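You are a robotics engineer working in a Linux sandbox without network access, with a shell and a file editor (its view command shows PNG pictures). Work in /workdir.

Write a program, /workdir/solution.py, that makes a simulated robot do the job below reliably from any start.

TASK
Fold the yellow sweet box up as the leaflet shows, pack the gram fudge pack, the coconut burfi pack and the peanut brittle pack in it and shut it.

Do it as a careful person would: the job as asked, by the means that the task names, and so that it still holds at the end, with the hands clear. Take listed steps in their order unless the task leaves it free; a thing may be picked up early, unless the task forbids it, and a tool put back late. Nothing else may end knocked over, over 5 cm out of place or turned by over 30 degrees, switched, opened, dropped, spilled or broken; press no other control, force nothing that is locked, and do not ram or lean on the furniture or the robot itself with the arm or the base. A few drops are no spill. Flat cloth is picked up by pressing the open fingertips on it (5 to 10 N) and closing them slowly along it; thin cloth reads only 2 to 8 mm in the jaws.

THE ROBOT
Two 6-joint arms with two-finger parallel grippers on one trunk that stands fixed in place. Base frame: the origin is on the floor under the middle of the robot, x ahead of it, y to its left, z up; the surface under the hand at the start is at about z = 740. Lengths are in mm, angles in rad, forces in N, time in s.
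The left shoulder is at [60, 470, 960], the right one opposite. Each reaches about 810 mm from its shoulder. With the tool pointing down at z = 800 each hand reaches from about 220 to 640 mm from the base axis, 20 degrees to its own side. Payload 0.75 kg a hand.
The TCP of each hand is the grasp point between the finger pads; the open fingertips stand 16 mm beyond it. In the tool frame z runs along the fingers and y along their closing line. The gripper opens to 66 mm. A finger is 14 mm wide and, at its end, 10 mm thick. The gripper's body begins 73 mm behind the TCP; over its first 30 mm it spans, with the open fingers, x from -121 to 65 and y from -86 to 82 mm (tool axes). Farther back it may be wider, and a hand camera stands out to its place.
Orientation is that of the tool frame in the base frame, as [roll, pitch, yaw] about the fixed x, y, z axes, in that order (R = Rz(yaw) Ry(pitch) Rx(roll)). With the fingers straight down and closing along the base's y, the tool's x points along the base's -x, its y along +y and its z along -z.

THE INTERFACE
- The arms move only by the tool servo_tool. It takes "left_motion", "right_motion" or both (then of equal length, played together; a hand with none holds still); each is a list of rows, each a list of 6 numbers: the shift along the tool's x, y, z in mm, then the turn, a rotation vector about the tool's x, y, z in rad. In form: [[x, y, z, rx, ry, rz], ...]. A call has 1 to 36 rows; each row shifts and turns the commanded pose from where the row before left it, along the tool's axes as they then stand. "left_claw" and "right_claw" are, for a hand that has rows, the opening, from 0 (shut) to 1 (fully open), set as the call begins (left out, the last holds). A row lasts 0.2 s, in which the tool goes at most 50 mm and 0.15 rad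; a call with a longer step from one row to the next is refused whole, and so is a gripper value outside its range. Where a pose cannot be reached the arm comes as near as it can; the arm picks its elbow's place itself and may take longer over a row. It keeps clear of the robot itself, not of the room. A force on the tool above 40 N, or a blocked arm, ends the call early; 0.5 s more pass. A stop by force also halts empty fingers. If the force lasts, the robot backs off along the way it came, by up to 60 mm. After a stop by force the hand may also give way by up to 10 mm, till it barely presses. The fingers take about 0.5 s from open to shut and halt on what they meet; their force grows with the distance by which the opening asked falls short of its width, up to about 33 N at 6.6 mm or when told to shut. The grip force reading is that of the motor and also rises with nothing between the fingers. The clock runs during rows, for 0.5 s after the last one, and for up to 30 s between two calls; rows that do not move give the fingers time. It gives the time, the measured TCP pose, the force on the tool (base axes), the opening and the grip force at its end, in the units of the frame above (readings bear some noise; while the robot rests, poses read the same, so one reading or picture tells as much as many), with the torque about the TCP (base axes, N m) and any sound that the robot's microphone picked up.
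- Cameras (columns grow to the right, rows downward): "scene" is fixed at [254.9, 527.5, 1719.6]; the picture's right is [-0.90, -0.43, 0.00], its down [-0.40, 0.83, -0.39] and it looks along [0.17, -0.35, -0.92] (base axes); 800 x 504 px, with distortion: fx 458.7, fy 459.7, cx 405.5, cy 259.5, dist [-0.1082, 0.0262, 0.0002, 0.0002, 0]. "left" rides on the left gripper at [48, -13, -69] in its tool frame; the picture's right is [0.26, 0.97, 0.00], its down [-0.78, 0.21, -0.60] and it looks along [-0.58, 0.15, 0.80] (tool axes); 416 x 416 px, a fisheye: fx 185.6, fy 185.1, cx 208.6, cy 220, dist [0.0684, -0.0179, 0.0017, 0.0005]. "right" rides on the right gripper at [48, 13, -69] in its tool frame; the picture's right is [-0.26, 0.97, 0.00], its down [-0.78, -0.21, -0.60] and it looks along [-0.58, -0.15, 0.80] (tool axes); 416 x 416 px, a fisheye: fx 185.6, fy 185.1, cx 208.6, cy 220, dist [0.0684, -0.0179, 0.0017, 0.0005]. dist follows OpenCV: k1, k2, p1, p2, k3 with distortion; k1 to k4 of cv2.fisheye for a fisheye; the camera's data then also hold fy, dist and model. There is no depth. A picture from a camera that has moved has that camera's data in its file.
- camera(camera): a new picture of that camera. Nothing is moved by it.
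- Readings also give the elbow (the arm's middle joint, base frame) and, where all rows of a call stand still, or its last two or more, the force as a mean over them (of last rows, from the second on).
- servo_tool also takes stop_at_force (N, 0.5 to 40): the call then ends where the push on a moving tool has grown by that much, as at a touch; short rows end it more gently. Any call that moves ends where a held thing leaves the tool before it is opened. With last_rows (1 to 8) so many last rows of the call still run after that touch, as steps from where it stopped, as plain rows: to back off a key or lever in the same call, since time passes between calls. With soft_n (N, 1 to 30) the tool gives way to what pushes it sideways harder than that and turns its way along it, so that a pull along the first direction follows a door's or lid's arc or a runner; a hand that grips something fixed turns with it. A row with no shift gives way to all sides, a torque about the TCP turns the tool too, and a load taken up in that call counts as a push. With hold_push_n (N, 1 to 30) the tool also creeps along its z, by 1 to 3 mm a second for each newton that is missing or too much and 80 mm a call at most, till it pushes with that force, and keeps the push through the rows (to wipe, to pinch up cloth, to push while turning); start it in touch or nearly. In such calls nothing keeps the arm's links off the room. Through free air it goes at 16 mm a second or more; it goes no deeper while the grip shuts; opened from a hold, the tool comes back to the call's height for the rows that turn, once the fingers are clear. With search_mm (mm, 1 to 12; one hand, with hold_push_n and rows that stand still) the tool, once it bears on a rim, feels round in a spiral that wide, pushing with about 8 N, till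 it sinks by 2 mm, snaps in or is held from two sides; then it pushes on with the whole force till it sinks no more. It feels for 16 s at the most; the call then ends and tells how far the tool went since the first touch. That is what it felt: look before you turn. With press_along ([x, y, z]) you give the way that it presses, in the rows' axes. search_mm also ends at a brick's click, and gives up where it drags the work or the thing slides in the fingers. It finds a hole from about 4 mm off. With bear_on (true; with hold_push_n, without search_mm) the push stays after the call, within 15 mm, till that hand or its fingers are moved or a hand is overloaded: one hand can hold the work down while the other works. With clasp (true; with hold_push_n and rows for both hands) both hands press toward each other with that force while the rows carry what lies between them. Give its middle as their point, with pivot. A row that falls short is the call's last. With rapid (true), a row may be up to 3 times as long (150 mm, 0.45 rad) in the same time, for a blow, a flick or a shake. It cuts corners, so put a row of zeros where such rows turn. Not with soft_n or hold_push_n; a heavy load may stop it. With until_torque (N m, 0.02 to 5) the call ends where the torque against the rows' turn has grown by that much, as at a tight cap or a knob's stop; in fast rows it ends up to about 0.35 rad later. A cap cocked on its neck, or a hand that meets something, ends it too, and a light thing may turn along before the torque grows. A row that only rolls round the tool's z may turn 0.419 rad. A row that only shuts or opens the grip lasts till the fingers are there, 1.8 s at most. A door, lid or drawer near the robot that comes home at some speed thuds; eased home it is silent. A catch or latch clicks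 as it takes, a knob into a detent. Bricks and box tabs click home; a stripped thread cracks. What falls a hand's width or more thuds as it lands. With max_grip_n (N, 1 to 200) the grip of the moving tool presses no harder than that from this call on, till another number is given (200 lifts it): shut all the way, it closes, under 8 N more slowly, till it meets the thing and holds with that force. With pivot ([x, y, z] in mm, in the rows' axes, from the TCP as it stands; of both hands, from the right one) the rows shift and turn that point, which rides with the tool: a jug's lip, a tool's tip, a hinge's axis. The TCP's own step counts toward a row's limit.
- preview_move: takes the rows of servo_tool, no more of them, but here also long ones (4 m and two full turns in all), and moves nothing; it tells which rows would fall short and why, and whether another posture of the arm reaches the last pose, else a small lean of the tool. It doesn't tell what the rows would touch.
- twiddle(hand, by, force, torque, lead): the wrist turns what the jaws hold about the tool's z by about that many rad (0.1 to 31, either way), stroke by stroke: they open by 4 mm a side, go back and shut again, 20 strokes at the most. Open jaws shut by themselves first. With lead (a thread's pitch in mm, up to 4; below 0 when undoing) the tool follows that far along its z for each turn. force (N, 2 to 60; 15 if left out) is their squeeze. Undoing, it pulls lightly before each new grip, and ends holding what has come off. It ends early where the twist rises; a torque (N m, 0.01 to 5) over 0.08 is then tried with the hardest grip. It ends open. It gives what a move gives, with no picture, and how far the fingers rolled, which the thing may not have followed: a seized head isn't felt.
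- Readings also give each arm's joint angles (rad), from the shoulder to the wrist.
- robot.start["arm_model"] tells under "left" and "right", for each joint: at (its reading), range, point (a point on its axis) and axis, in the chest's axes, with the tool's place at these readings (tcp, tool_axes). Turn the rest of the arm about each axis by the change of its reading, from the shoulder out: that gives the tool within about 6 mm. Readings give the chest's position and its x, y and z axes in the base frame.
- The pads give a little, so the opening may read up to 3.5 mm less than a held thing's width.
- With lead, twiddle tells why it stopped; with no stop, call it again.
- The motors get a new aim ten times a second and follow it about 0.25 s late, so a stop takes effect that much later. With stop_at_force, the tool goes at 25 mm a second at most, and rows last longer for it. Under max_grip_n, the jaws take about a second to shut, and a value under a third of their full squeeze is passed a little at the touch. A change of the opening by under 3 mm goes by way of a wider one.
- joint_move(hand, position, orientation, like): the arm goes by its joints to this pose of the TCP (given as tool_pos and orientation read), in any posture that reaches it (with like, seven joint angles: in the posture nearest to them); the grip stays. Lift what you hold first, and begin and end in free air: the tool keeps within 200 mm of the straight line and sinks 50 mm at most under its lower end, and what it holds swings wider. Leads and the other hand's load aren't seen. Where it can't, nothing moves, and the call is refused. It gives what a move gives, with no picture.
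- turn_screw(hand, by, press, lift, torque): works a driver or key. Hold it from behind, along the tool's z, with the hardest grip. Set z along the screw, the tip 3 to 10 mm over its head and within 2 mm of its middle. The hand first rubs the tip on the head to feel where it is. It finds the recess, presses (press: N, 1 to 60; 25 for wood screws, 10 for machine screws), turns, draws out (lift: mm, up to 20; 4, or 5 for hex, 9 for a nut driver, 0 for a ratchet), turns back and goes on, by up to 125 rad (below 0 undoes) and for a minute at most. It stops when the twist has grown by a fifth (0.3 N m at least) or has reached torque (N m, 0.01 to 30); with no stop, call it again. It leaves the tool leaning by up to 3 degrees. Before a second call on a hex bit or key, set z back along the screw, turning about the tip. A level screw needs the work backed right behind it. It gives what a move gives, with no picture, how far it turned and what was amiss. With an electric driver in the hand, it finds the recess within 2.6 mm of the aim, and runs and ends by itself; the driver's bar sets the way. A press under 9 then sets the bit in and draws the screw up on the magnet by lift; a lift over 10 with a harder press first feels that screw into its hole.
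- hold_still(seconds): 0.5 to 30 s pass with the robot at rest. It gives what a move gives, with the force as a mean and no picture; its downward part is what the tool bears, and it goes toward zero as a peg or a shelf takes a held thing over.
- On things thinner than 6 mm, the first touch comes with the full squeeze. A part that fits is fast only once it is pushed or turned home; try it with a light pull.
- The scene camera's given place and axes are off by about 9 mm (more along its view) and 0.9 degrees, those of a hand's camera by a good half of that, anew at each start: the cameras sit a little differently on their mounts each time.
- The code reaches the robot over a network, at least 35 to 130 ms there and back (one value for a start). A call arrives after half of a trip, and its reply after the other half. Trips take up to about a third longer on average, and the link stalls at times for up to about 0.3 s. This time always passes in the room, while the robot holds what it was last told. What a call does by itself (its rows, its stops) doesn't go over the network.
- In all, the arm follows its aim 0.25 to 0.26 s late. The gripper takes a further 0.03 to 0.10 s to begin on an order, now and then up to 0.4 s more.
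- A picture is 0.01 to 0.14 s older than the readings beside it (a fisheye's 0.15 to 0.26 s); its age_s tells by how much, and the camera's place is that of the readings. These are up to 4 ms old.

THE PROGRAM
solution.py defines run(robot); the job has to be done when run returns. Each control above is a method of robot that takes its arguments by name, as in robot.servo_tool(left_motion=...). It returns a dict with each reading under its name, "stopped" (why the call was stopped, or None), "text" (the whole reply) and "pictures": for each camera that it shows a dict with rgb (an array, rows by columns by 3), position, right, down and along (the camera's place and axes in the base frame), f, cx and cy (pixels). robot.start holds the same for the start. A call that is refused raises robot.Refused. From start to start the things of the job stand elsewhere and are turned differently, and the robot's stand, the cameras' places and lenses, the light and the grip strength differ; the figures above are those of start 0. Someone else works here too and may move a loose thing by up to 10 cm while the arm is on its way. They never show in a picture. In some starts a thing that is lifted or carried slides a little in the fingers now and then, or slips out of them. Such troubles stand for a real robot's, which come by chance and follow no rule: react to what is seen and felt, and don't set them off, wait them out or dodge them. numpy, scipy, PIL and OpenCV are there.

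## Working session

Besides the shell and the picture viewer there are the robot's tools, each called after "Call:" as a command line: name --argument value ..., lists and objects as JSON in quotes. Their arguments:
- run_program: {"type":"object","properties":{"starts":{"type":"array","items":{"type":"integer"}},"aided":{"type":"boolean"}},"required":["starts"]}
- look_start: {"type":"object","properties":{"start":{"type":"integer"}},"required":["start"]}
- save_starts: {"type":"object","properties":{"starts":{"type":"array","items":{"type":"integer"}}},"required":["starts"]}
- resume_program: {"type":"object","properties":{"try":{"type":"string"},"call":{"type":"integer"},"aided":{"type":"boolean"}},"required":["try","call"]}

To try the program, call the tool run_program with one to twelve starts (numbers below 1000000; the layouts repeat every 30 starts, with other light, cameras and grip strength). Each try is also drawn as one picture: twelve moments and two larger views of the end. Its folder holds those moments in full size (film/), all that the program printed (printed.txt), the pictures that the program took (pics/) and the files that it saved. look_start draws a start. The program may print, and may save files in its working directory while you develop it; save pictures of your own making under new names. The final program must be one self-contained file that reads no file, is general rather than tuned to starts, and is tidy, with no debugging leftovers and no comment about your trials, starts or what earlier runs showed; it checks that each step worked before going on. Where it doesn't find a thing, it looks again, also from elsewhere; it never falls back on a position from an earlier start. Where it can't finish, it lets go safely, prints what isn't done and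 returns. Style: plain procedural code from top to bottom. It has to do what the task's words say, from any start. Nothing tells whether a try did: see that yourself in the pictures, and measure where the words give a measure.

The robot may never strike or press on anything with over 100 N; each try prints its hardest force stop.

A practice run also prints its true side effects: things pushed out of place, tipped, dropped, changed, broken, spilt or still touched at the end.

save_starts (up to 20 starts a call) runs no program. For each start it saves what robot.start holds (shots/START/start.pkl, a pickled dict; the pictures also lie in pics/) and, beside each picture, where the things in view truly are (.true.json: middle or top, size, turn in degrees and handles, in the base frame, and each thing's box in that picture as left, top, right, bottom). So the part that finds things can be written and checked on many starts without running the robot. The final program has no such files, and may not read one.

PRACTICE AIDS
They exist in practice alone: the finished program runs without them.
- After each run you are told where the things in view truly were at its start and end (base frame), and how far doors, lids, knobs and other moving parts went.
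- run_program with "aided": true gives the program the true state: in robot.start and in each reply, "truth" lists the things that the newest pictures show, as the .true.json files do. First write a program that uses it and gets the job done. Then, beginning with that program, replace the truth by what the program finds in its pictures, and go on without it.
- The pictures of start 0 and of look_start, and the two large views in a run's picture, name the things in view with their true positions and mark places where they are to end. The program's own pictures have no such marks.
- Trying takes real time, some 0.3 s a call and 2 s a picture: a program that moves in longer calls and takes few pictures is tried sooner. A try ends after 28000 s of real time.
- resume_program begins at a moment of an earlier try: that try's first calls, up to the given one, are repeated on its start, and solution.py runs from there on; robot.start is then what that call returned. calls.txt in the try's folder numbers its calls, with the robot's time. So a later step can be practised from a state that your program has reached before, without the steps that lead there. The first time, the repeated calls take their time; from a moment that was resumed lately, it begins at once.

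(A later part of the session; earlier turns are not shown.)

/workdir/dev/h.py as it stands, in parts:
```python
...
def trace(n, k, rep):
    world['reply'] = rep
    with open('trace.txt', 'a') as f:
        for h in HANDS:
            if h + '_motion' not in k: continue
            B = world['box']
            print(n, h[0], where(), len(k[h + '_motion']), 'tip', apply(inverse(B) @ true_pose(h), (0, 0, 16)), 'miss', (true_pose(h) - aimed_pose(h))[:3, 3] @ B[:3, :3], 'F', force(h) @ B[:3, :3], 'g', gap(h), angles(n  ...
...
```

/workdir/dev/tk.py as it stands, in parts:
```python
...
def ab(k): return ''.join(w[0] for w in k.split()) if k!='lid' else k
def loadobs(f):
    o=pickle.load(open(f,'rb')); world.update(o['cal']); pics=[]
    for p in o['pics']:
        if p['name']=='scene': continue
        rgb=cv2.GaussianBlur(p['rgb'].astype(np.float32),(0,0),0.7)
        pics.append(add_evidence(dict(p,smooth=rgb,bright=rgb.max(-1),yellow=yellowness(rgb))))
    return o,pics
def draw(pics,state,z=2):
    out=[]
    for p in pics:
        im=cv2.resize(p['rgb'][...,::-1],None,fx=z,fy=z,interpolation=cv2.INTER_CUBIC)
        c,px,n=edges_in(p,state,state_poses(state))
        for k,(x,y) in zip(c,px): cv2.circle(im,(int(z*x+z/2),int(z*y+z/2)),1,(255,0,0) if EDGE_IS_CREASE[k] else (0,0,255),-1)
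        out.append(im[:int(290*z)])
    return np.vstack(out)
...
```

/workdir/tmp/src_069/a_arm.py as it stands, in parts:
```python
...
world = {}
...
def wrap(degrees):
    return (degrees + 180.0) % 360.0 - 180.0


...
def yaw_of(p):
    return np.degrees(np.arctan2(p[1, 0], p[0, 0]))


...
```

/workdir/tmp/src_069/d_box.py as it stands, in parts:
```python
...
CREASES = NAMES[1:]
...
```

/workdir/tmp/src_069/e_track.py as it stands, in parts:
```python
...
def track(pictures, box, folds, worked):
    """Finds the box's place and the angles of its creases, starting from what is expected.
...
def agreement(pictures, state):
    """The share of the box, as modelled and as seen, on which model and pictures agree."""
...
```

```bash
cd /workdir; sed -n 1,175p src/e_track.py; ls dev
```

```text
# ---------------------------------------------------------------- following the box in pictures

def describe_panels():
    """A map of the flat blank's panels, each panel's outline, and points along all cut edges and creases."""
    chart, outlines, edges = np.full((700, 700), -1, np.int16), [], []
    for i, name in enumerate(NAMES):
        corners = PANELS[name][3]
        cv2.fillPoly(chart, [np.round(corners[:, ::-1] + 350).astype(np.int32)], i)
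        outlines.append(np.vstack([np.linspace(a, b, int(np.linalg.norm(b - a) / 20) + 1, endpoint=False)
                                   for a, b in zip(corners, np.roll(corners, -1, 0))]))
    for i, name in enumerate(NAMES):
        corners = PANELS[name][3]
        for point, tangent, out in zip(*edge_samples(np.vstack([corners, corners[:1]]), 5.0)):
            beyond = chart[tuple(np.round(point + 2 * out + 350).astype(int)[:2])]
            if beyond < 0 or PANELS[NAMES[beyond]][0] != name:
                edges.append([*point[:2], CARD / 2, 1, *tangent, 0, i, beyond >= 0 and NAMES[beyond] == PANELS[name][0]])
    slots = [[x, s * y, CARD / 2, 1, 0, 1, 0, 0, 0, 0] for x in (-90.5, 90.5) for s in (-1, 1) for y in range(21, 43, 4)]
    edges = np.array(edges + slots)
    owners = np.concatenate([[i] * len(outline) for i, outline in enumerate(outlines)])
    rim = np.column_stack([np.vstack(outlines), np.tile([CARD / 2, 1], (len(owners), 1))])
    return chart, (rim, owners), edges[:, :4], edges[:, 4:8], edges[:, 8].astype(int), edges[:, 9] > 0


CHART, RIM, EDGE_POINT, EDGE_TANGENT, EDGE_PANEL, EDGE_IS_CREASE = describe_panels()


def state_poses(state):
    """The panels' poses for a state: the box's x, y and yaw, then the angle of each crease."""
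    return panel_poses(flat_pose(*state[:3]), state[3:])


def placed(poses, points, owners):
    return np.einsum("nij,nj->ni", poses[owners, :3], points)


def in_sight(eye, poses, points):
    """Which points no panel hides from the eye."""
    axes, origins = poses[1:, :3, :3], poses[1:, None, :3, 3]
    ends, start = (points - origins) @ axes, (eye - origins) @ axes
    share = (CARD / 2 - start[..., 2]) / (ends[..., 2] - start[..., 2] + 1e-9)
    hit = np.clip(start[..., :2] + share[..., None] * (ends - start)[..., :2] + 350.5, 0, 699).astype(int)
    on_panel = CHART[hit[..., 0], hit[..., 1]] == np.arange(1, len(poses))[:, None]
    return ~np.any(on_panel & (share > 0) & (share < 0.992), axis=0)


def edge_strength(yellow, shade):
    """How much seven samples, a pixel apart across a line, look like the card's border, cut edge or crease."""
    border = np.abs(yellow[2] - yellow[4]) / 0.45 * (np.abs(yellow[0] - yellow[6]) > 0.4)
    line = np.maximum((np.minimum(shade[1], shade[5]) - shade[3]) / 0.1, (np.minimum(yellow[1], yellow[5]) - yellow[3]) / 0.25)
    step = np.abs(shade[2] - shade[4]) / 0.20
    return np.maximum(border, np.maximum(line, step) * (np.minimum(yellow[0], yellow[6]) > 0.45))


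def add_evidence(picture):
    """Adds to a picture where there is card, and how well each pixel fits an edge in each of eight directions."""
    votes = card_votes(picture["smooth"])
    hidden = cv2.dilate(cv2.erode((votes == 0).astype(np.uint8), np.ones((4, 4))), np.ones((10, 10))) > 0
    picture.update(camera=camera_of(picture), votes=votes * ~hidden, hidden=hidden,
                   shade=np.log(picture["smooth"][..., 1] + 15), edges=[])
    grid = np.moveaxis(np.indices(votes.shape, np.float32)[::-1], 0, -1)
    for a in np.arange(8) * 22.5:
        normal = np.float32([cosd(a), sind(a)])
        kernel = cv2.warpAffine(np.outer([0, 1, 1, 1, 1, 1, 0], np.eye(7)[3]), cv2.getRotationMatrix2D((3, 3), -a, 1), (7, 7))
        scans = [[cv2.remap(smooth, grid + k * normal, None, cv2.INTER_LINEAR) for k in range(-3, 4)]
                 for smooth in (cv2.filter2D(picture[key], -1, kernel / kernel.sum()) for key in ("yellow", "shade"))]
        strength = cv2.GaussianBlur(cv2.dilate(np.minimum(edge_strength(*scans), 1), np.ones((2, 2))), (0, 0), 0.8)
        picture["edges"].append((strength - 0.35) * ~hidden)
    picture["edges"] = np.array(picture["edges"])
    return picture


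def edges_in(picture, state, poses):
    """The edge points that the picture should show: their numbers, pixels and normals."""
    points, camera = placed(poses, EDGE_POINT, EDGE_PANEL), picture["camera"]
    pixels = project(picture, camera, points)
    inside = np.all((pixels > 4) & (pixels < np.array(picture["votes"].shape[::-1]) - 5), axis=1)
    sharp = ~EDGE_IS_CREASE | (np.abs(state[EDGE_PANEL + 2]) > 15)
    chosen = np.flatnonzero(inside & sharp)
    chosen = chosen[in_sight(camera[:3, 3], poses, points[chosen])]
    along = project(picture, camera, points[chosen] + placed(poses, EDGE_TANGENT[chosen], EDGE_PANEL[chosen])) - pixels[chosen]
    return chosen, pixels[chosen], along[:, ::-1] * (1, -1) / (np.linalg.norm(along, axis=1, keepdims=True) + 1e-9)


def silhouette(picture, poses):
    mask = np.zeros(picture["votes"].shape, np.uint8)
    corners = np.round(16 * project(picture, picture["camera"], placed(poses, *RIM))).astype(np.int32)
    for i in range(len(NAMES)):
        cv2.fillPoly(mask, [corners[RIM[1] == i]], 1, shift=4)
    return mask


def likeness(pictures, state, with_edges=True):
    """How well a state explains the pictures."""
    poses, score = state_poses(state), 0.0
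    for picture in pictures:
        mask = silhouette(picture, poses)
        score += cv2.mean(picture["votes"], mask)[0] * cv2.countNonZero(mask) / 15
        if with_edges:
            _, pixels, normals = edges_in(picture, state, poses)
            way = np.round(np.arctan2(normals[:, 1], normals[:, 0]) * 8 / np.pi).astype(int) % 8
            x, y = np.round(pixels).astype(int).T
            once = np.unique((x // 3 * 1000 + y // 3) * 4 + way // 2, return_index=True)[1]
            score += picture["edges"][way[once], y[once], x[once]].sum()
    return score


def sharpen(pictures, state, expected, spread, reach):
    """Fits the state to the edges that lie within reach (pixels) of where it puts them."""
    poses, places, views = state_poses(state), np.arange(-reach, reach + 0.01, 0.5), []
    for picture in pictures:
        chosen, pixels, normals = edges_in(picture, state, poses)
        across = (np.arange(-3, 4)[:, None, None] + places)[..., None] * normals[:, None]
        scans = [np.mean([sample(picture[key], pixels[:, None] + across + k * normals[:, None, ::-1] * (1, -1))
                          for k in (-1.5, 0, 1.5)], 0) for key in ("yellow", "shade")]
        shift, height, good = peaks(edge_strength(*scans) * (1 - 0.3 * (places / reach) ** 2), places)
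        pixels = pixels + normals * shift[:, None]
        good &= (height > 0.5) & (sample(picture["hidden"].astype(np.float32), pixels) == 0)
        views.append((picture, chosen[good], pixels[good], normals[good]))

    def misses(x):
        poses = state_poses(x)
        return np.concatenate([edge_misses(p, p["camera"], placed(poses, EDGE_POINT[c], EDGE_PANEL[c]), *found)
                               for p, c, *found in views] + [(x - state) / 20, 2 * (x - expected) / spread])

    return least_squares(misses, state, loss="cauchy", f_scale=0.4 * reach, max_nfev=6).x


def track(pictures, box, folds, worked):
    """Finds the box's place and the angles of its creases, starting from what is expected.

    Worked holds the angles expected of the creases that have just been worked on."""
    before = np.r_[box[:2, 3], yaw_of(box), [folds[name] for name in CREASES]]
    expected = np.r_[before[:3], [worked.get(name, folds[name]) for name in CREASES]]
    spread = np.r_[[300, 300, 100], [0.5 if name in world["locked"] else 3 if "top" in name else 40 if name in worked else 8
                                     for name in CREASES]]
    units = dict(zip(CREASES, np.eye(len(before))[3:]))
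    ways = [(units[name], name in worked) for name in CREASES if name not in world["locked"] and "top" not in name]
    ways += [(units[a] - units[b], True) for a, b in (("back", "lid"), ("left outer", "left inner"), ("right outer", "right inner"))
             if a in worked]

    def score(state):
        sunk = max(0, TABLE - 3 - placed(state_poses(state), *RIM)[:, 2].min())
        return likeness(pictures, state) - 4 * np.log1p(((state - expected) / spread) ** 2).sum() - 5 * sunk

    def scan(state, way, span, step):
        return max((state + way * d for d in sorted(np.arange(-span, span + 0.1, step), key=abs)), key=score)

    starts = [climb(lambda s: likeness(pictures, s, False), s, (16, 5)) for s in (expected, before)[:1 + bool(worked)]]
    results = []
    for state in [expected] + [climb(score, s, (3, 1)) for s in starts]:
        for way, wide in sorted(ways, key=lambda w: not w[1]):
            state = scan(state, way, 60 if wide else 24, 3)
        results.append(sharpen(pictures, state, expected, spread, 3))
    state = max(results, key=score)
    for way, _ in ways:
        state = scan(state, way, 12, 2)
    for reach in (3, 2):
        state = sharpen(pictures, state, expected, spread, reach)
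    return state


def agreement(pictures, state):
    """The share of the box, as modelled and as seen, on which model and pictures agree."""
    both = either = 1
    for picture in pictures:
        mask = silhouette(picture, state_poses(state)) > 0
        near = cv2.dilate(np.uint8(mask), np.ones((41, 41))) > 0
        both += np.sum(mask & (picture["votes"] > 0))
        either += np.sum(mask & (picture["votes"] != 0) | near & (picture["votes"] > 0))
    return both / either if both > 3000 else 0.0


def search_box(pictures, state):
blue.py
blue2.py
dry.py
dry_old.py
dryall
e1.py
e10.py
e11.py
e12.py
e13.py
e14.py
e15.py
e16.py
e17.py
e18.py
e19.py
e2.py
e20.py
e21.py
e22.py
e23.py
e24.py
e25.py
e3.py
e4.py
e5.py
e6.py
e60.py
e61.py
e62.py
e63.py
e64.py
e7.py
e8.py
e9.py
ed.py
h.py
h_old.py
leaf.py
leaf2.py
lib0.py
lib1.py
mont.py
off.py
p0.py
pk.py
pk2.py
pkall.py
pksc.py
rmap.py
rolls.py
rolls2.py
tk.py
tops.py
topv.py
vis0.py
```

```bash
cd /workdir; cat dev/tk.py; grep -h -E "bend_tuck|shut_lid" runs/06[0-9]_start*/log.txt | grep -v STOP | sed -E 's/ (lt|li|lw|rt|ri|rfe|rw)=[0-9]+(\/[0-9]+)?//g' | cut -c1-150
```

```text
"""tracker evaluation: tk.py glob [draw]"""
import sys,time
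exec(open('/workdir/dev/off.py').read())
def ab(k): return ''.join(w[0] for w in k.split()) if k!='lid' else k
def loadobs(f):
    o=pickle.load(open(f,'rb')); world.update(o['cal']); pics=[]
    for p in o['pics']:
        if p['name']=='scene': continue
        rgb=cv2.GaussianBlur(p['rgb'].astype(np.float32),(0,0),0.7)
        pics.append(add_evidence(dict(p,smooth=rgb,bright=rgb.max(-1),yellow=yellowness(rgb))))
    return o,pics
def draw(pics,state,z=2):
    out=[]
    for p in pics:
        im=cv2.resize(p['rgb'][...,::-1],None,fx=z,fy=z,interpolation=cv2.INTER_CUBIC)
        c,px,n=edges_in(p,state,state_poses(state))
        for k,(x,y) in zip(c,px): cv2.circle(im,(int(z*x+z/2),int(z*y+z/2)),1,(255,0,0) if EDGE_IS_CREASE[k] else (0,0,255),-1)
        out.append(im[:int(290*z)])
    return np.vstack(out)
if __name__=='__main__':
    ims=[]
    for f in sorted(sum((glob.glob(g) for g in sys.argv[1].split(',')),[])):
        t=time.time(); o,pics=loadobs(f); box,fold=o['before']
        if box is None: box=o['box']
        fold=fold or {k:0.0 for k in PANELS}
        worked={k.replace('_',' '):v for k,v in o.get('expected',{}).items()}
        for k in CREASES:
            if o['fresh'][k] and abs(o['fold'][k]-fold[k])>15 and k not in worked: worked[k]=o['fold'][k]+8
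        world['locked']=[s+' '+n for s in ('left','right') for n in ('outer','top','inner','front ear','back ear') if fold[s+' outer']>85 and s+' outer' not in worked]
        s=track(pics,box,fold,worked); T=o['box']
        print(f[5:8],f[-6:-4],'%.0fs'%(time.time()-t),'d %.1f %.1f %.1f'%(s[0]-T[0,3],s[1]-T[1,3],wrap(s[2]-yaw_of(T))),' '.join('%s=%.0f/%.0f%s'%(ab(k),v,o['fold'][k],'' if o['fresh'][k] else '?') for k,v in zip(CREASES,s[3:]) if abs(v-o['fold'][k])>3),flush=True)
        if len(sys.argv)>2: ims.append(draw(pics,s,1.5))
    if ims: cv2.imwrite('/workdir/tmp/a.png',np.hstack(ims))
34 c827 t1619 bend_tuck (430 356 -66) f=87 b=90 lid=5 t=43 A 0.82 ERR -1 -0 -1
35 c856 t1684 shut_lid (427 358 -67) f=89 b=92 lid=89 t=89 A 0.98 ERR 0 2 0
44 c1052 t1998 bend_tuck (435 358 -65) f=87 b=90 lid=6 t=44 A 0.83 ERR 0 1 -0
45 c1079 t2061 shut_lid (429 359 -66) f=91 b=90 lid=91 t=92 A 0.97 ERR 0 2 0 f=91/85 lfe=81/90
36 c888 t1753 bend_tuck (433 359 -65) f=88 b=89 lid=5 t=43 A 0.81 ERR 1 1 -1
37 c918 t1820 shut_lid (433 361 -65) f=90 b=91 lid=90 t=98 A 0.96 ERR 0 3 -0 t=98/88 lfe=100/90
37 c846 t1691 bend_tuck (423 355 -64) f=89 b=88 lid=4 t=46 A 0.82 ERR -0 0 -1 lfe=102/90 lbe=95/90
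38 c876 t1757 shut_lid (420 354 -65) f=88 b=90 lid=85 t=101 A 0.97 ERR 0 1 -0 t=101/94 lfe=102/90 lbe=95/90
48 c1157 t2146 bend_tuck (425 355 -66) f=87 b=90 lid=6 t=44 A 0.83 ERR -2 1 -0
49 c1187 t2210 shut_lid (422 354 -69) f=88 b=93 lid=89 t=93 A 0.98 ERR 1 3 1
36 c856 t1686 bend_tuck (423 353 -66) f=89 b=87 lid=5 t=47 A 0.81 ERR 1 0 -1
37 c885 t1749 shut_lid (426 357 -67) f=89 b=93 lid=88 t=95 A 0.98 ERR 2 3 -0 t=95/88
38 c913 t1754 bend_tuck (437 360 -64) f=87 b=91 lid=4 t=45 A 0.83 ERR -2 1 -1
39 c943 t1819 shut_lid (433 360 -65) f=88 b=93 lid=86 t=96 A 0.98 ERR 1 4 -1 t=96/89
35 c841 t1687 bend_tuck (428 367 -65) f=90 b=89 lid=6 t=46 A 0.80 ERR -1 -2 -0
36 c870 t1752 shut_lid (424 369 -66) f=89 b=92 lid=88 t=96 A 0.97 ERR 1 1 -0 t=96/88
38 c931 t1776 bend_tuck (429 361 -63) f=88 b=88 t=49 A 0.84 ERR -0 2 -0
39 c961 t1841 shut_lid (430 363 -63) f=89 b=92 lid=89 t=91 A 0.97 ERR 1 4 -0
35 c822 t1689 bend_tuck (401 347 -63) f=86 b=92 lid=-4 t=59 A 0.84 ERR 0 1 -1
36 c852 t1757 shut_lid (397 347 -64) f=88 b=93 lid=87 t=90 A 0.96 ERR 2 3 -1
40 c947 t1884 bend_tuck (430 358 -64) f=88 b=90 lid=5 t=44 A 0.83 ERR -1 0 0
41 c976 t1950 shut_lid (430 359 -64) f=88 b=93 lid=88 t=95 A 0.97 ERR 3 2 -1 t=95/88
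39 c938 t1807 bend_tuck (428 352 -65) f=87 b=89 lid=4 t=45 A 0.85 ERR -0 0 -0
40 c967 t1871 shut_lid (424 351 -67) f=89 b=91 lid=89 t=94 A 0.97 ERR 1 0 -0
36 c849 t1730 bend_tuck (434 356 -64) f=87 b=90 lid=6 t=43 A 0.82 ERR -0 2 0
37 c878 t1797 shut_lid (429 355 -65) f=87 b=92 lid=89 t=93 A 0.97 ERR 1 3 1
40 c989 t1804 bend_tuck (433 359 -68) f=87 b=90 lid=5 t=44 A 0.81 ERR -0 1 -0
41 c1019 t1868 shut_lid (417 353 -69) f=87 b=88 lid=89 t=98 A 0.98 ERR 0 2 -1 t=98/89
42 c1034 t1912 shut_lid (417 353 -69) f=94 b=88 lid=93 t=95 A 0.95 ERR -0 2 -1 f=94/85 t=95/85
42 c1051 t1933 bend_tuck (433 356 -66) f=88 b=91 lid=4 t=44 A 0.79,0.79 ERR -0 -0 -0
43 c1079 t2001 shut_lid (431 358 -68) f=86 b=93 lid=88 t=94 A 0.98 ERR 3 3 -1 t=94/88
36 c883 t1674 bend_tuck (408 342 -64) f=87 b=91 t=53 A 0.83 ERR 2 1 -0
37 c913 t1739 shut_lid (407 342 -65) f=88 b=93 lid=88 t=94 A 0.97 ERR 2 1 -0
37 c903 t1773 bend_tuck (412 352 -66) f=88 b=88 t=-107 A 0.82 ERR -1 0 -1 t=-107/48
```

```bash
cd /workdir; cat > dev/tk2.py <<'E'
"""tk2.py run:obs ... : re-track saved observations and draw them"""
import sys,time
exec(open('/workdir/dev/tk.py').read().split("if __name__")[0])
ims=[]
for a in sys.argv[1:]:
    r,k=a.split(':'); o,pics=loadobs('/workdir/runs/%s/obs_%s.pkl'%(r,k)); world['locked']=o['locked']
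    s=track(pics,o['start'],o['before'],o['worked']); T=o['box']
    print(a,'A %.2f'%agreement(pics,s),'d %.1f %.1f %.1f'%(s[0]-T[0,3],s[1]-T[1,3],wrap(s[2]-yaw_of(T))),' '.join('%s=%.0f/%.0f'%(ab(k),v,o['fold'][k]) for k,v in zip(CREASES,s[3:]) if abs(v-o['fold'][k])>3))
    ims.append(draw(pics,s,1.5))
cv2.imwrite('/workdir/tmp/a.png',np.hstack(ims))
E
python3 dev/tk2.py 069_start27:37 069_start20:42
```

```text
069_start27:37 A 0.82 d -1.3 0.1 -0.9 t=-107/48 lt=91/96 li=90/84 rt=90/94
069_start20:42 A 0.79 d -0.3 -0.3 -0.0 lt=88/95 li=91/84
```

View /workdir/tmp/a.png

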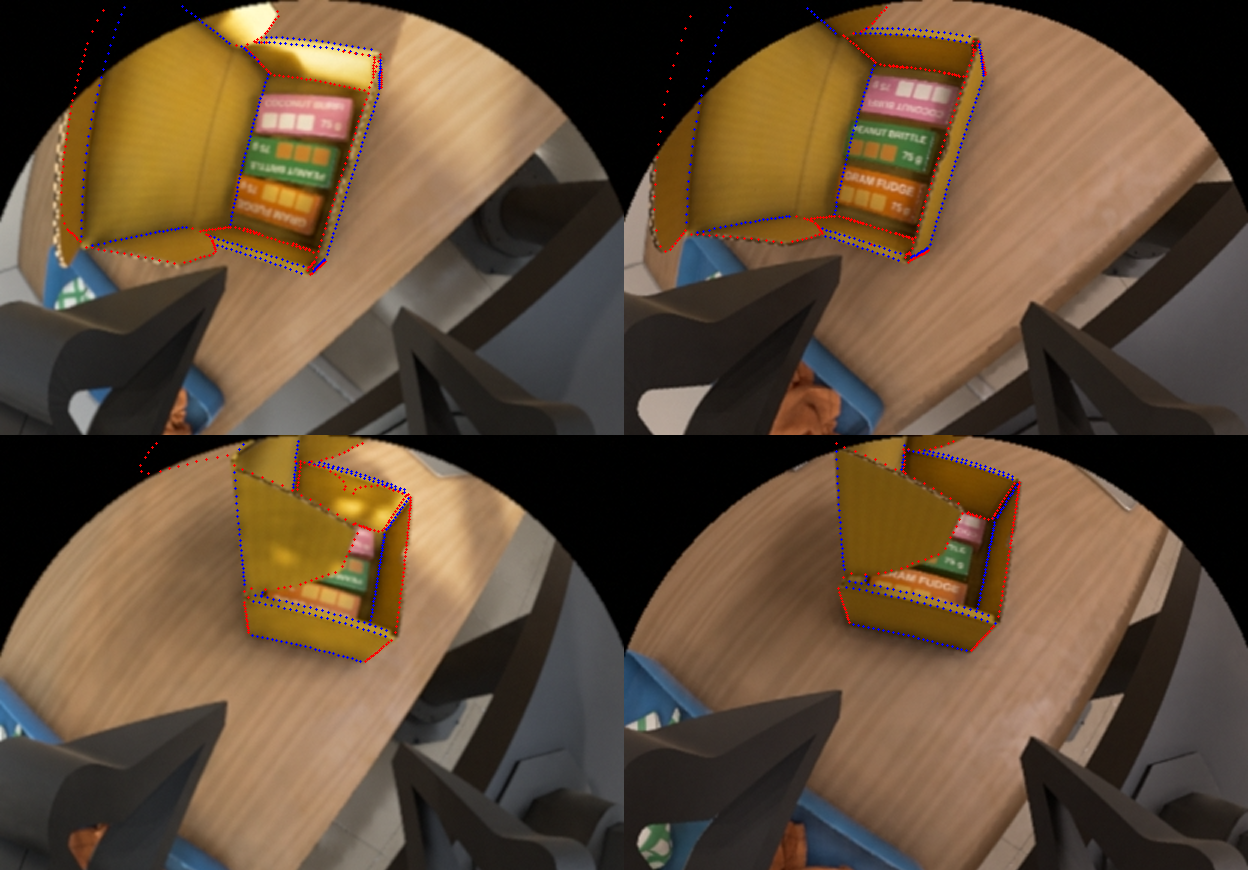

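```bash
cd /workdir; cat > dev/rolls3.py <<'E'
import re,sys
for run in sys.argv[1:]:
    lines=open(f'/workdir/runs/{run}/trace.txt').read().split('\n')
    last=-9; out=[]
    for l in lines:
        p=l.split()
        if len(p)<4 or p[1]!='l' or 'roll_side' not in p[2] or 'observe' in p[2]: continue
        n=int(p[0])
        if n>last+3: out.append([])
        last=n
        v=lambda k:[float(x) for x in re.search(k+r' \[(.*?)\]',l).group(1).split()]
        tip,miss,F=v('tip'),v('miss'),v('F')
        g=float(re.search(r' g ([\d.-]+)',l).group(1))
        s='l' if tip[0]<0 else 'r'
        def a(k):
            m=re.search(r' %s=(-?\d+)'%k,l); return int(m.group(1)) if m else 0
        out[-1].append((n,g,a(s+'o'),a(s+'t'),a(s+'i'),miss[2],F[2],s,'recover' in p[2]))
    for r in out[:]:
        if r[0][4]>60 or r[0][3]<20: continue
        q=[x for x in r if 12<x[1]<45][:9]
        print(run[-7:],r[0][0],r[0][7],' | '.join('%s%d/%d m%.0f F%.0f'%('R' if x[8] else '',*x[3:7]) for x in q),'=> %d'%r[-1][2])
E
python3 dev/rolls3.py 069_start{15,23,24,12,20,22,27,5,9} $(cd runs; ls -d 064_start*) | cut -c1-200
```

```text
start15 422 l 53/41 m2 F8 | 45/56 m7 F3 | R49/52 m7 F5 | 33/82 m8 F5 | 22/97 m13 F14 | 30/110 m9 F-1 | R34/108 m9 F0 | R35/108 m8 F-0 | R38/108 m5 F13 => 54
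start23 408 l 52/36 m5 F5 | 57/42 m7 F0 | 49/56 m12 F1 | 37/74 m16 F17 | 21/101 m20 F30 | 47/103 m11 F9 | 48/110 m12 F12 | 52/116 m11 F-3 | 52/112 m8 F8 => 53
start24 466 l 54/34 m5 F1 | 56/45 m6 F1 | 49/59 m10 F5 | 50/73 m13 F1 | R54/72 m12 F4 | 52/99 m-1 F5 | 52/106 m-0 F6 | 54/112 m0 F7 | 62/104 m8 F2 => 53
start24 748 r 62/37 m3 F-4 | 71/43 m2 F-3 | 77/48 m2 F-5 | 81/49 m7 F1 | R87/51 m-2 F-3 | 93/57 m-0 F-1 | 96/62 m-4 F4 | 96/68 m-3 F9 | 84/96 m0 F0 => 90
start12 508 l 52/41 m5 F5 | 60/48 m4 F-4 | 60/47 m10 F3 | R71/54 m1 F-4 | 71/56 m7 F2 | R78/59 m2 F-0 | 83/60 m5 F-1 | R85/62 m3 F4 | 93/64 m7 F-4 => 90
start12 714 r 60/40 m4 F-3 | 68/44 m3 F-3 | 74/51 m3 F-5 | 82/53 m3 F-2 | 92/56 m4 F0 | 96/60 m2 F7 | 96/68 m2 F8 | 83/96 m6 F-1 | 83/96 m-3 F-6 => 90
start20 602 l 67/34 m1 F4 | 73/37 m2 F-1 | 81/43 m3 F-4 | 88/45 m4 F-0 | 99/50 m1 F4 | 101/57 m1 F3 | 97/65 m3 F2 | R96/67 m3 F12 | 85/96 m2 F-4 => 90
start20 791 r 63/34 m5 F-4 | 70/38 m5 F-0 | 79/44 m5 F-3 | 84/47 m4 F1 | 94/50 m5 F0 | 97/60 m2 F4 | 97/68 m2 F5 | 83/96 m9 F-1 | 83/96 m-1 F-6 => 90
start22 384 l 60/38 m3 F-1 | 66/44 m2 F-1 | 76/48 m3 F-5 | 82/55 m4 F-4 | 90/55 m8 F-1 | R94/54 m3 F6 | 98/60 m1 F6 | 91/65 m3 F-1 | R97/68 m3 F10 => 90
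start22 573 r 62/36 m2 F-4 | 71/42 m-0 F-5 | 77/44 m2 F-0 | 85/53 m1 F-4 | 88/51 m6 F-0 | R91/54 m5 F-1 | 96/60 m2 F5 | 95/60 m4 F0 | R96/68 m2 F7 => 90
start27 435 l 62/32 m5 F4 | 72/38 m4 F-4 | 74/39 m9 F2 | R81/41 m1 F-0 | 82/42 m8 F2 | R88/48 m1 F-0 | 95/49 m3 F0 | R96/51 m3 F5 | 100/54 m5 F-5 => 90
start27 630 r 66/37 m0 F-5 | 72/40 m1 F-2 | 79/47 m0 F-4 | 87/48 m1 F-2 | 94/53 m2 F2 | 96/61 m-3 F5 | 96/68 m-1 F10 | 85/94 m-2 F-7 | 85/94 m-6 F-6 => 90
_start5 471 l 61/36 m4 F2 | 71/42 m3 F-4 | 79/48 m3 F-4 | 86/52 m3 F-4 | 96/57 m-0 F5 | 101/58 m-1 F6 | 96/67 m1 F8 | 83/96 m4 F-6 | 83/96 m1 F-4 => 90
_start9 376 l 55/36 m6 F0 | 66/46 m3 F-6 | 72/49 m4 F1 | 78/56 m6 F-4 | 82/54 m11 F0 | R90/57 m5 F2 | 94/61 m5 F7 | 96/69 m4 F4 | 83/96 m6 F-5 => 90
_start1 480 l 56/37 m4 F-4 | 64/43 m4 F0 | 72/48 m4 F-3 | 81/56 m4 F-2 | 89/56 m6 F6 | 97/62 m3 F5 | 88/67 m5 F-1 | R94/71 m5 F8 | 84/95 m2 F1 => 90
_start1 671 r 60/40 m3 F-3 | 68/44 m3 F-3 | 73/52 m3 F-4 | 82/53 m3 F-2 | 89/56 m4 F-0 | 96/60 m0 F5 | 93/66 m1 F-2 | R87/70 m1 F1 | R92/74 m1 F4 => 90
start13 404 l 56/38 m4 F-4 | 61/45 m7 F-3 | 54/59 m9 F2 | 68/68 m6 F-4 | 69/67 m12 F1 | R76/76 m2 F-5 | 80/81 m-0 F4 | 80/84 m2 F-1 | R81/86 m-1 F3 => 90
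start13 595 r 60/33 m5 F-3 | 67/37 m5 F-0 | 75/43 m6 F-2 | 83/50 m5 F-4 | 94/52 m6 F2 | 96/58 m1 F4 | 96/69 m1 F1 | R96/69 m2 F3 | 83/96 m9 F-2 => 90
start14 527 l 59/40 m2 F5 | 69/50 m2 F-6 | 73/49 m4 F-3 | 77/56 m6 F4 | 84/55 m8 F0 | R91/57 m5 F4 | 94/62 m5 F5 | 95/68 m6 F-0 | R93/72 m3 F4 => 90
start14 724 r 41/54 m4 F-3 | 47/66 m4 F-3 | 50/69 m4 F0 | 50/72 m9 F2 | R54/87 m-1 F-3 | 53/90 m4 F0 | R52/99 m2 F-2 | 53/105 m2 F7 | 52/113 m-0 F4 => 0
start16 427 l 50/46 m4 F6 | 55/50 m6 F0 | 61/55 m7 F-3 | 64/67 m9 F-4 | 66/71 m12 F0 | R70/74 m9 F6 | 70/87 m8 F4 | 72/95 m8 F4 | 78/102 m1 F-6 => 90
start16 663 r 58/41 m3 F-4 | 66/46 m2 F0 | 72/52 m2 F0 | 80/57 m2 F-4 | 88/59 m2 F-1 | 95/64 m-3 F5 | 94/71 m-1 F9 | 83/96 m-0 F-6 | 83/96 m-2 F-6 => 90
start17 378 l 56/33 m7 F-3 | 66/40 m5 F0 | 74/44 m6 F-4 | 88/58 m6 F-3 | 94/53 m6 F-2 | 99/56 m4 F6 | 101/62 m5 F8 | 84/96 m4 F-6 | 84/96 m2 F-5 => 90
start17 569 r 61/35 m3 F-4 | 67/39 m4 F0 | 76/46 m4 F-5 | 83/50 m4 F-2 | 92/53 m4 F0 | 96/62 m3 F7 | 96/69 m3 F7 | 85/95 m1 F-7 | 85/95 m-1 F-7 => 90
start19 379 l 66/46 m-1 F4 | 69/49 m1 F-5 | 75/54 m2 F-2 | 75/51 m8 F0 | R83/58 m2 F-2 | 89/54 m4 F-4 | R95/54 m4 F4 | 100/56 m6 F4 | 99/64 m6 F3 => 90
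start19 573 r 42/54 m7 F-4 | 50/66 m6 F-6 | 52/70 m6 F0 | 56/78 m7 F-2 | 57/88 m7 F0 | 56/100 m4 F5 | 56/111 m4 F3 | 51/117 m3 F-6 | 33/73 m1 F-6 => 0
start25 450 l 51/42 m4 F0 | 60/56 m3 F-5 | 62/59 m3 F-3 | 64/69 m8 F2 | R65/72 m2 F-4 | 62/84 m8 F0 | R62/87 m1 F7 | 59/98 m1 F4 | 59/107 m2 F-1 => 53
start26 494 l 63/33 m4 F1 | 75/41 m2 F-1 | 80/42 m6 F3 | R84/44 m-0 F-5 | 88/47 m2 F-0 | 96/48 m-0 F6 | 101/56 m0 F7 | 100/62 m2 F12 | 83/96 m7 F-0 => 90
start26 686 r 55/39 m7 F-3 | 62/44 m7 F-0 | 68/48 m7 F-1 | 74/54 m7 F0 | 79/54 m12 F-0 | R85/55 m9 F-0 | 95/57 m7 F5 | 97/68 m7 F4 | 83/96 m6 F-6 => 90
_start4 502 l 52/45 m3 F-5 | 59/51 m4 F-4 | 64/55 m6 F-2 | 70/64 m5 F-5 | 72/63 m12 F1 | R83/66 m2 F-4 | 90/66 m2 F4 | 91/75 m0 F6 | 83/97 m1 F-5 => 90
_start4 696 r 61/41 m2 F-4 | 67/45 m2 F-3 | 73/51 m2 F0 | 79/57 m2 F-3 | 83/55 m7 F0 | R88/56 m4 F-1 | 96/59 m3 F6 | 96/68 m2 F6 | 83/96 m8 F-1 => 90
start51 397 l 57/36 m6 F3 | 68/43 m4 F-4 | 73/46 m4 F0 | 81/49 m5 F1 | 92/55 m3 F8 | 96/54 m9 F-2 | R101/54 m5 F7 | 100/62 m5 F-1 | R99/65 m5 F9 => 90
start51 589 r 66/41 m3 F-4 | 74/49 m1 F-4 | 78/48 m5 F2 | R80/49 m-2 F-3 | 85/55 m-1 F-1 | 93/59 m-1 F-4 | 97/61 m-2 F6 | 98/65 m-1 F10 | 84/96 m1 F-3 => 90
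```

```bash
cd /workdir; cat > dev/cts.py <<'E'
import re,sys
for run in sys.argv[1:]:
    lines=open(f'/workdir/runs/{run}/trace.txt').read().split('\n')
    log=[l for l in open(f'/workdir/runs/{run}/log.txt') if re.match(r'\d+ c\d+ t\d+ crease_wall_top',l)]
    last=-9; out=[]
    for l in lines:
        p=l.split()
        if len(p)<4 or p[1]!='l' or 'crease_wall_top' not in p[2] or 'observe' in p[2]: continue
        n=int(p[0])
        if n>last+3: out.append([])
        last=n
        v=lambda k:[float(x) for x in re.search(k+r' \[(.*?)\]',l).group(1).split()]
        tip,miss,F=v('tip'),v('miss'),v('F')
        s='l' if tip[0]<0 else 'r'
        def a(k):
            m=re.search(r' %s=(-?\d+)'%k,l); return int(m.group(1)) if m else 0
        out[-1].append((n,a(s+'o'),a(s+'t'),a(s+'i'),miss[0]*(1 if s=='l' else -1),miss[2],F[2],a('f'),a(s+'fe'),s))
    for r,L in zip(out,log):
        if r[0][3]>60: continue
        s=r[0][-1]; L=L.split(' A ')[0]
        e=lambda k:int((re.search(r' %s=(-?\d+)'%k,L) or [0,0])[1])
        print(run[-11:],r[0][0],s,' | '.join('%d %d/%d m%.0f,%.0f F%.0f f%d e%d'%x[1:9] for x in (r[-7],r[-5],r[-3])),'rest %d/%d'%r[-1][2:4],'est sum',e(s+'t')+e(s+'i'),'f',e('f'))
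E
python3 dev/cts.py 069_start{15,23,24,12,20,22,27,5,9} $(cd runs; ls -d 064_start*) | cut -c1-200
```

```text
069_start15 397 l 93 56/38 m2,-2 F14 f83 e115 | 93 69/27 m2,-0 F20 f83 e117 | 93 73/21 m2,0 F20 f83 e117 rest 45/26 est sum 75 f 84
069_start23 383 l 91 35/52 m1,1 F8 f86 e114 | 92 57/42 m3,1 F12 f86 e113 | 92 70/36 m3,1 F13 f86 e112 rest 41/30 est sum 71 f 86
069_start24 442 l 91 41/49 m1,0 F10 f86 e103 | 91 69/40 m2,-0 F14 f86 e103 | 91 78/35 m2,-0 F14 f86 e102 rest 46/31 est sum 77 f 87
069_start24 723 r 90 56/42 m1,-1 F12 f85 e99 | 90 81/32 m1,-1 F15 f85 e99 | 90 84/27 m1,-0 F21 f85 e99 rest 51/29 est sum 82 f 86
069_start12 483 l 90 20/68 m1,1 F11 f88 e91 | 90 42/54 m2,2 F16 f88 e91 | 90 62/46 m3,1 F14 f88 e91 rest 43/36 est sum 81 f 89
069_start12 689 r 90 38/52 m1,1 F12 f85 e99 | 90 63/39 m1,1 F14 f85 e99 | 90 80/34 m2,0 F16 f85 e99 rest 47/34 est sum 81 f 86
069_start20 577 l 90 55/40 m0,-1 F9 f88 e92 | 90 82/31 m0,-2 F13 f88 e92 | 90 90/30 m1,-1 F18 f88 e92 rest 54/30 est sum 83 f 89
069_start20 766 r 91 71/36 m2,-2 F11 f85 e98 | 91 84/29 m2,-2 F18 f85 e98 | 91 88/26 m2,-1 F21 f85 e97 rest 53/28 est sum 83 f 86
069_start22 360 l 91 46/45 m1,0 F10 f87 e106 | 91 62/41 m2,1 F12 f87 e106 | 91 77/33 m3,0 F15 f87 e106 rest 45/31 est sum 77 f 88
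069_start22 550 r 91 76/35 m3,-3 F11 f85 e97 | 91 81/28 m2,-2 F17 f85 e97 | 91 85/22 m2,-1 F19 f85 e97 rest 50/27 est sum 79 f 86
069_start27 410 l 90 54/41 m-0,-1 F12 f90 e90 | 90 86/31 m1,-2 F16 f90 e90 | 90 90/31 m1,-1 F22 f89 e90 rest 54/30 est sum 88 f 90
069_start27 605 r 90 51/43 m1,-0 F10 f85 e98 | 90 80/32 m2,-1 F15 f85 e98 | 90 83/28 m2,-0 F16 f85 e98 rest 50/28 est sum 81 f 87
069_start5 446 l 90 45/48 m-0,1 F11 f89 e92 | 90 82/38 m2,-1 F12 f89 e92 | 90 88/37 m2,-1 F16 f89 e92 rest 52/33 est sum 85 f 90
069_start9 352 l 91 39/49 m0,0 F11 f87 e107 | 91 60/40 m1,0 F14 f86 e109 | 91 75/30 m2,-0 F16 f86 e109 rest 44/31 est sum 77 f 88
064_start1 458 l 91 22/57 m5,1 F0 f87 e109 | 91 48/48 m6,-1 F11 f87 e108 | 91 71/39 m6,-2 F15 f87 e108 rest 43/31 est sum 74 f 87
064_start1 650 r 91 29/55 m7,1 F4 f85 e99 | 91 55/43 m8,-1 F12 f85 e99 | 91 76/33 m9,-0 F16 f85 e99 rest 45/32 est sum 76 f 85
064_start13 381 l 91 14/56 m5,4 F-1 f86 e109 | 92 24/60 m7,3 F1 f86 e109 | 91 61/45 m9,0 F15 f86 e96 rest 44/33 est sum 80 f 87
064_start13 574 r 91 49/40 m7,-1 F4 f85 e100 | 91 76/30 m8,-2 F10 f85 e100 | 91 80/24 m7,-1 F20 f85 e100 rest 49/27 est sum 79 f 86
064_start14 504 l 91 36/50 m6,-0 F8 f87 e111 | 91 61/41 m6,-1 F9 f86 e110 | 92 73/32 m6,-1 F15 f86 e111 rest 42/30 est sum 73 f 86
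064_start14 701 r 90 16/66 m12,2 F-0 f85 e98 | 90 21/74 m12,1 F10 f85 e98 | 90 46/71 m12,-0 F11 f85 e98 rest 28/40 est sum 71 f 86
064_start16 405 l 91 16/62 m8,2 F5 f85 e100 | 92 29/62 m8,1 F9 f85 e107 | 92 53/51 m10,0 F12 f84 e108 rest 34/34 est sum 69 f 86
064_start16 640 r 91 20/62 m10,1 F1 f85 e103 | 91 72/38 m11,-2 F12 f85 e101 | 91 78/29 m10,-1 F20 f85 e101 rest 46/35 est sum 83 f 86
064_start17 356 l 91 23/56 m6,2 F-1 f88 e106 | 91 54/45 m7,-0 F12 f88 e106 | 91 68/38 m7,0 F13 f88 e106 rest 45/30 est sum 76 f 90
064_start17 547 r 91 26/56 m10,3 F2 f85 e99 | 91 56/45 m11,0 F10 f85 e99 | 90 75/44 m12,-1 F14 f85 e99 rest 47/31 est sum 80 f 86
064_start19 356 l 91 26/59 m5,1 F7 f88 e101 | 91 46/50 m5,0 F8 f88 e101 | 91 69/39 m6,-0 F13 f88 e101 rest 44/32 est sum 77 f 89
064_start19 550 r 90 17/64 m14,3 F-0 f85 e98 | 90 25/71 m13,1 F9 f85 e98 | 90 46/71 m14,-0 F9 f85 e98 rest 29/40 est sum 69 f 86
064_start25 428 l 92 22/61 m8,0 F10 f85 e110 | 92 45/50 m9,-1 F8 f85 e114 | 92 61/43 m9,-1 F14 f84 e114 rest 36/32 est sum 70 f 85
064_start26 474 l 90 44/46 m7,-1 F10 f88 e94 | 90 72/36 m7,-3 F10 f88 e94 | 90 87/31 m7,-2 F15 f88 e94 rest 52/30 est sum 84 f 88
064_start26 664 r 90 21/60 m12,2 F1 f85 e98 | 90 44/54 m12,-1 F10 f85 e98 | 90 72/52 m14,-4 F10 f85 e98 rest 42/32 est sum 77 f 86
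064_start4 480 l 91 0/62 m10,2 F-2 f86 e112 | 92 0/62 m10,1 F2 f86 e110 | 92 0/50 m12,-2 F13 f86 e110 rest 0/33 est sum 70 f 85
064_start4 674 r 91 21/61 m11,1 F0 f85 e99 | 91 44/52 m12,-1 F12 f85 e99 | 91 77/50 m15,-5 F10 f85 e97 rest 44/33 est sum 80 f 86
064_start51 376 l 91 33/55 m7,0 F10 f89 e102 | 91 56/45 m7,-1 F10 f89 e102 | 91 70/38 m7,-0 F14 f89 e102 rest 47/32 est sum 82 f 89
064_start51 568 r 91 24/59 m8,2 F3 f85 e98 | 91 57/46 m10,-1 F12 f85 e98 | 91 82/37 m9,-1 F15 f85 e98 rest 48/33 est sum 82 f 86
064_start6 478 l 97 14/52 m8,0 F5 f78 e122 | 100 15/57 m10,1 F10 f76 e127 | 101 16/57 m11,2 F17 f75 e130 rest 6/30 est sum 36 f 73
```

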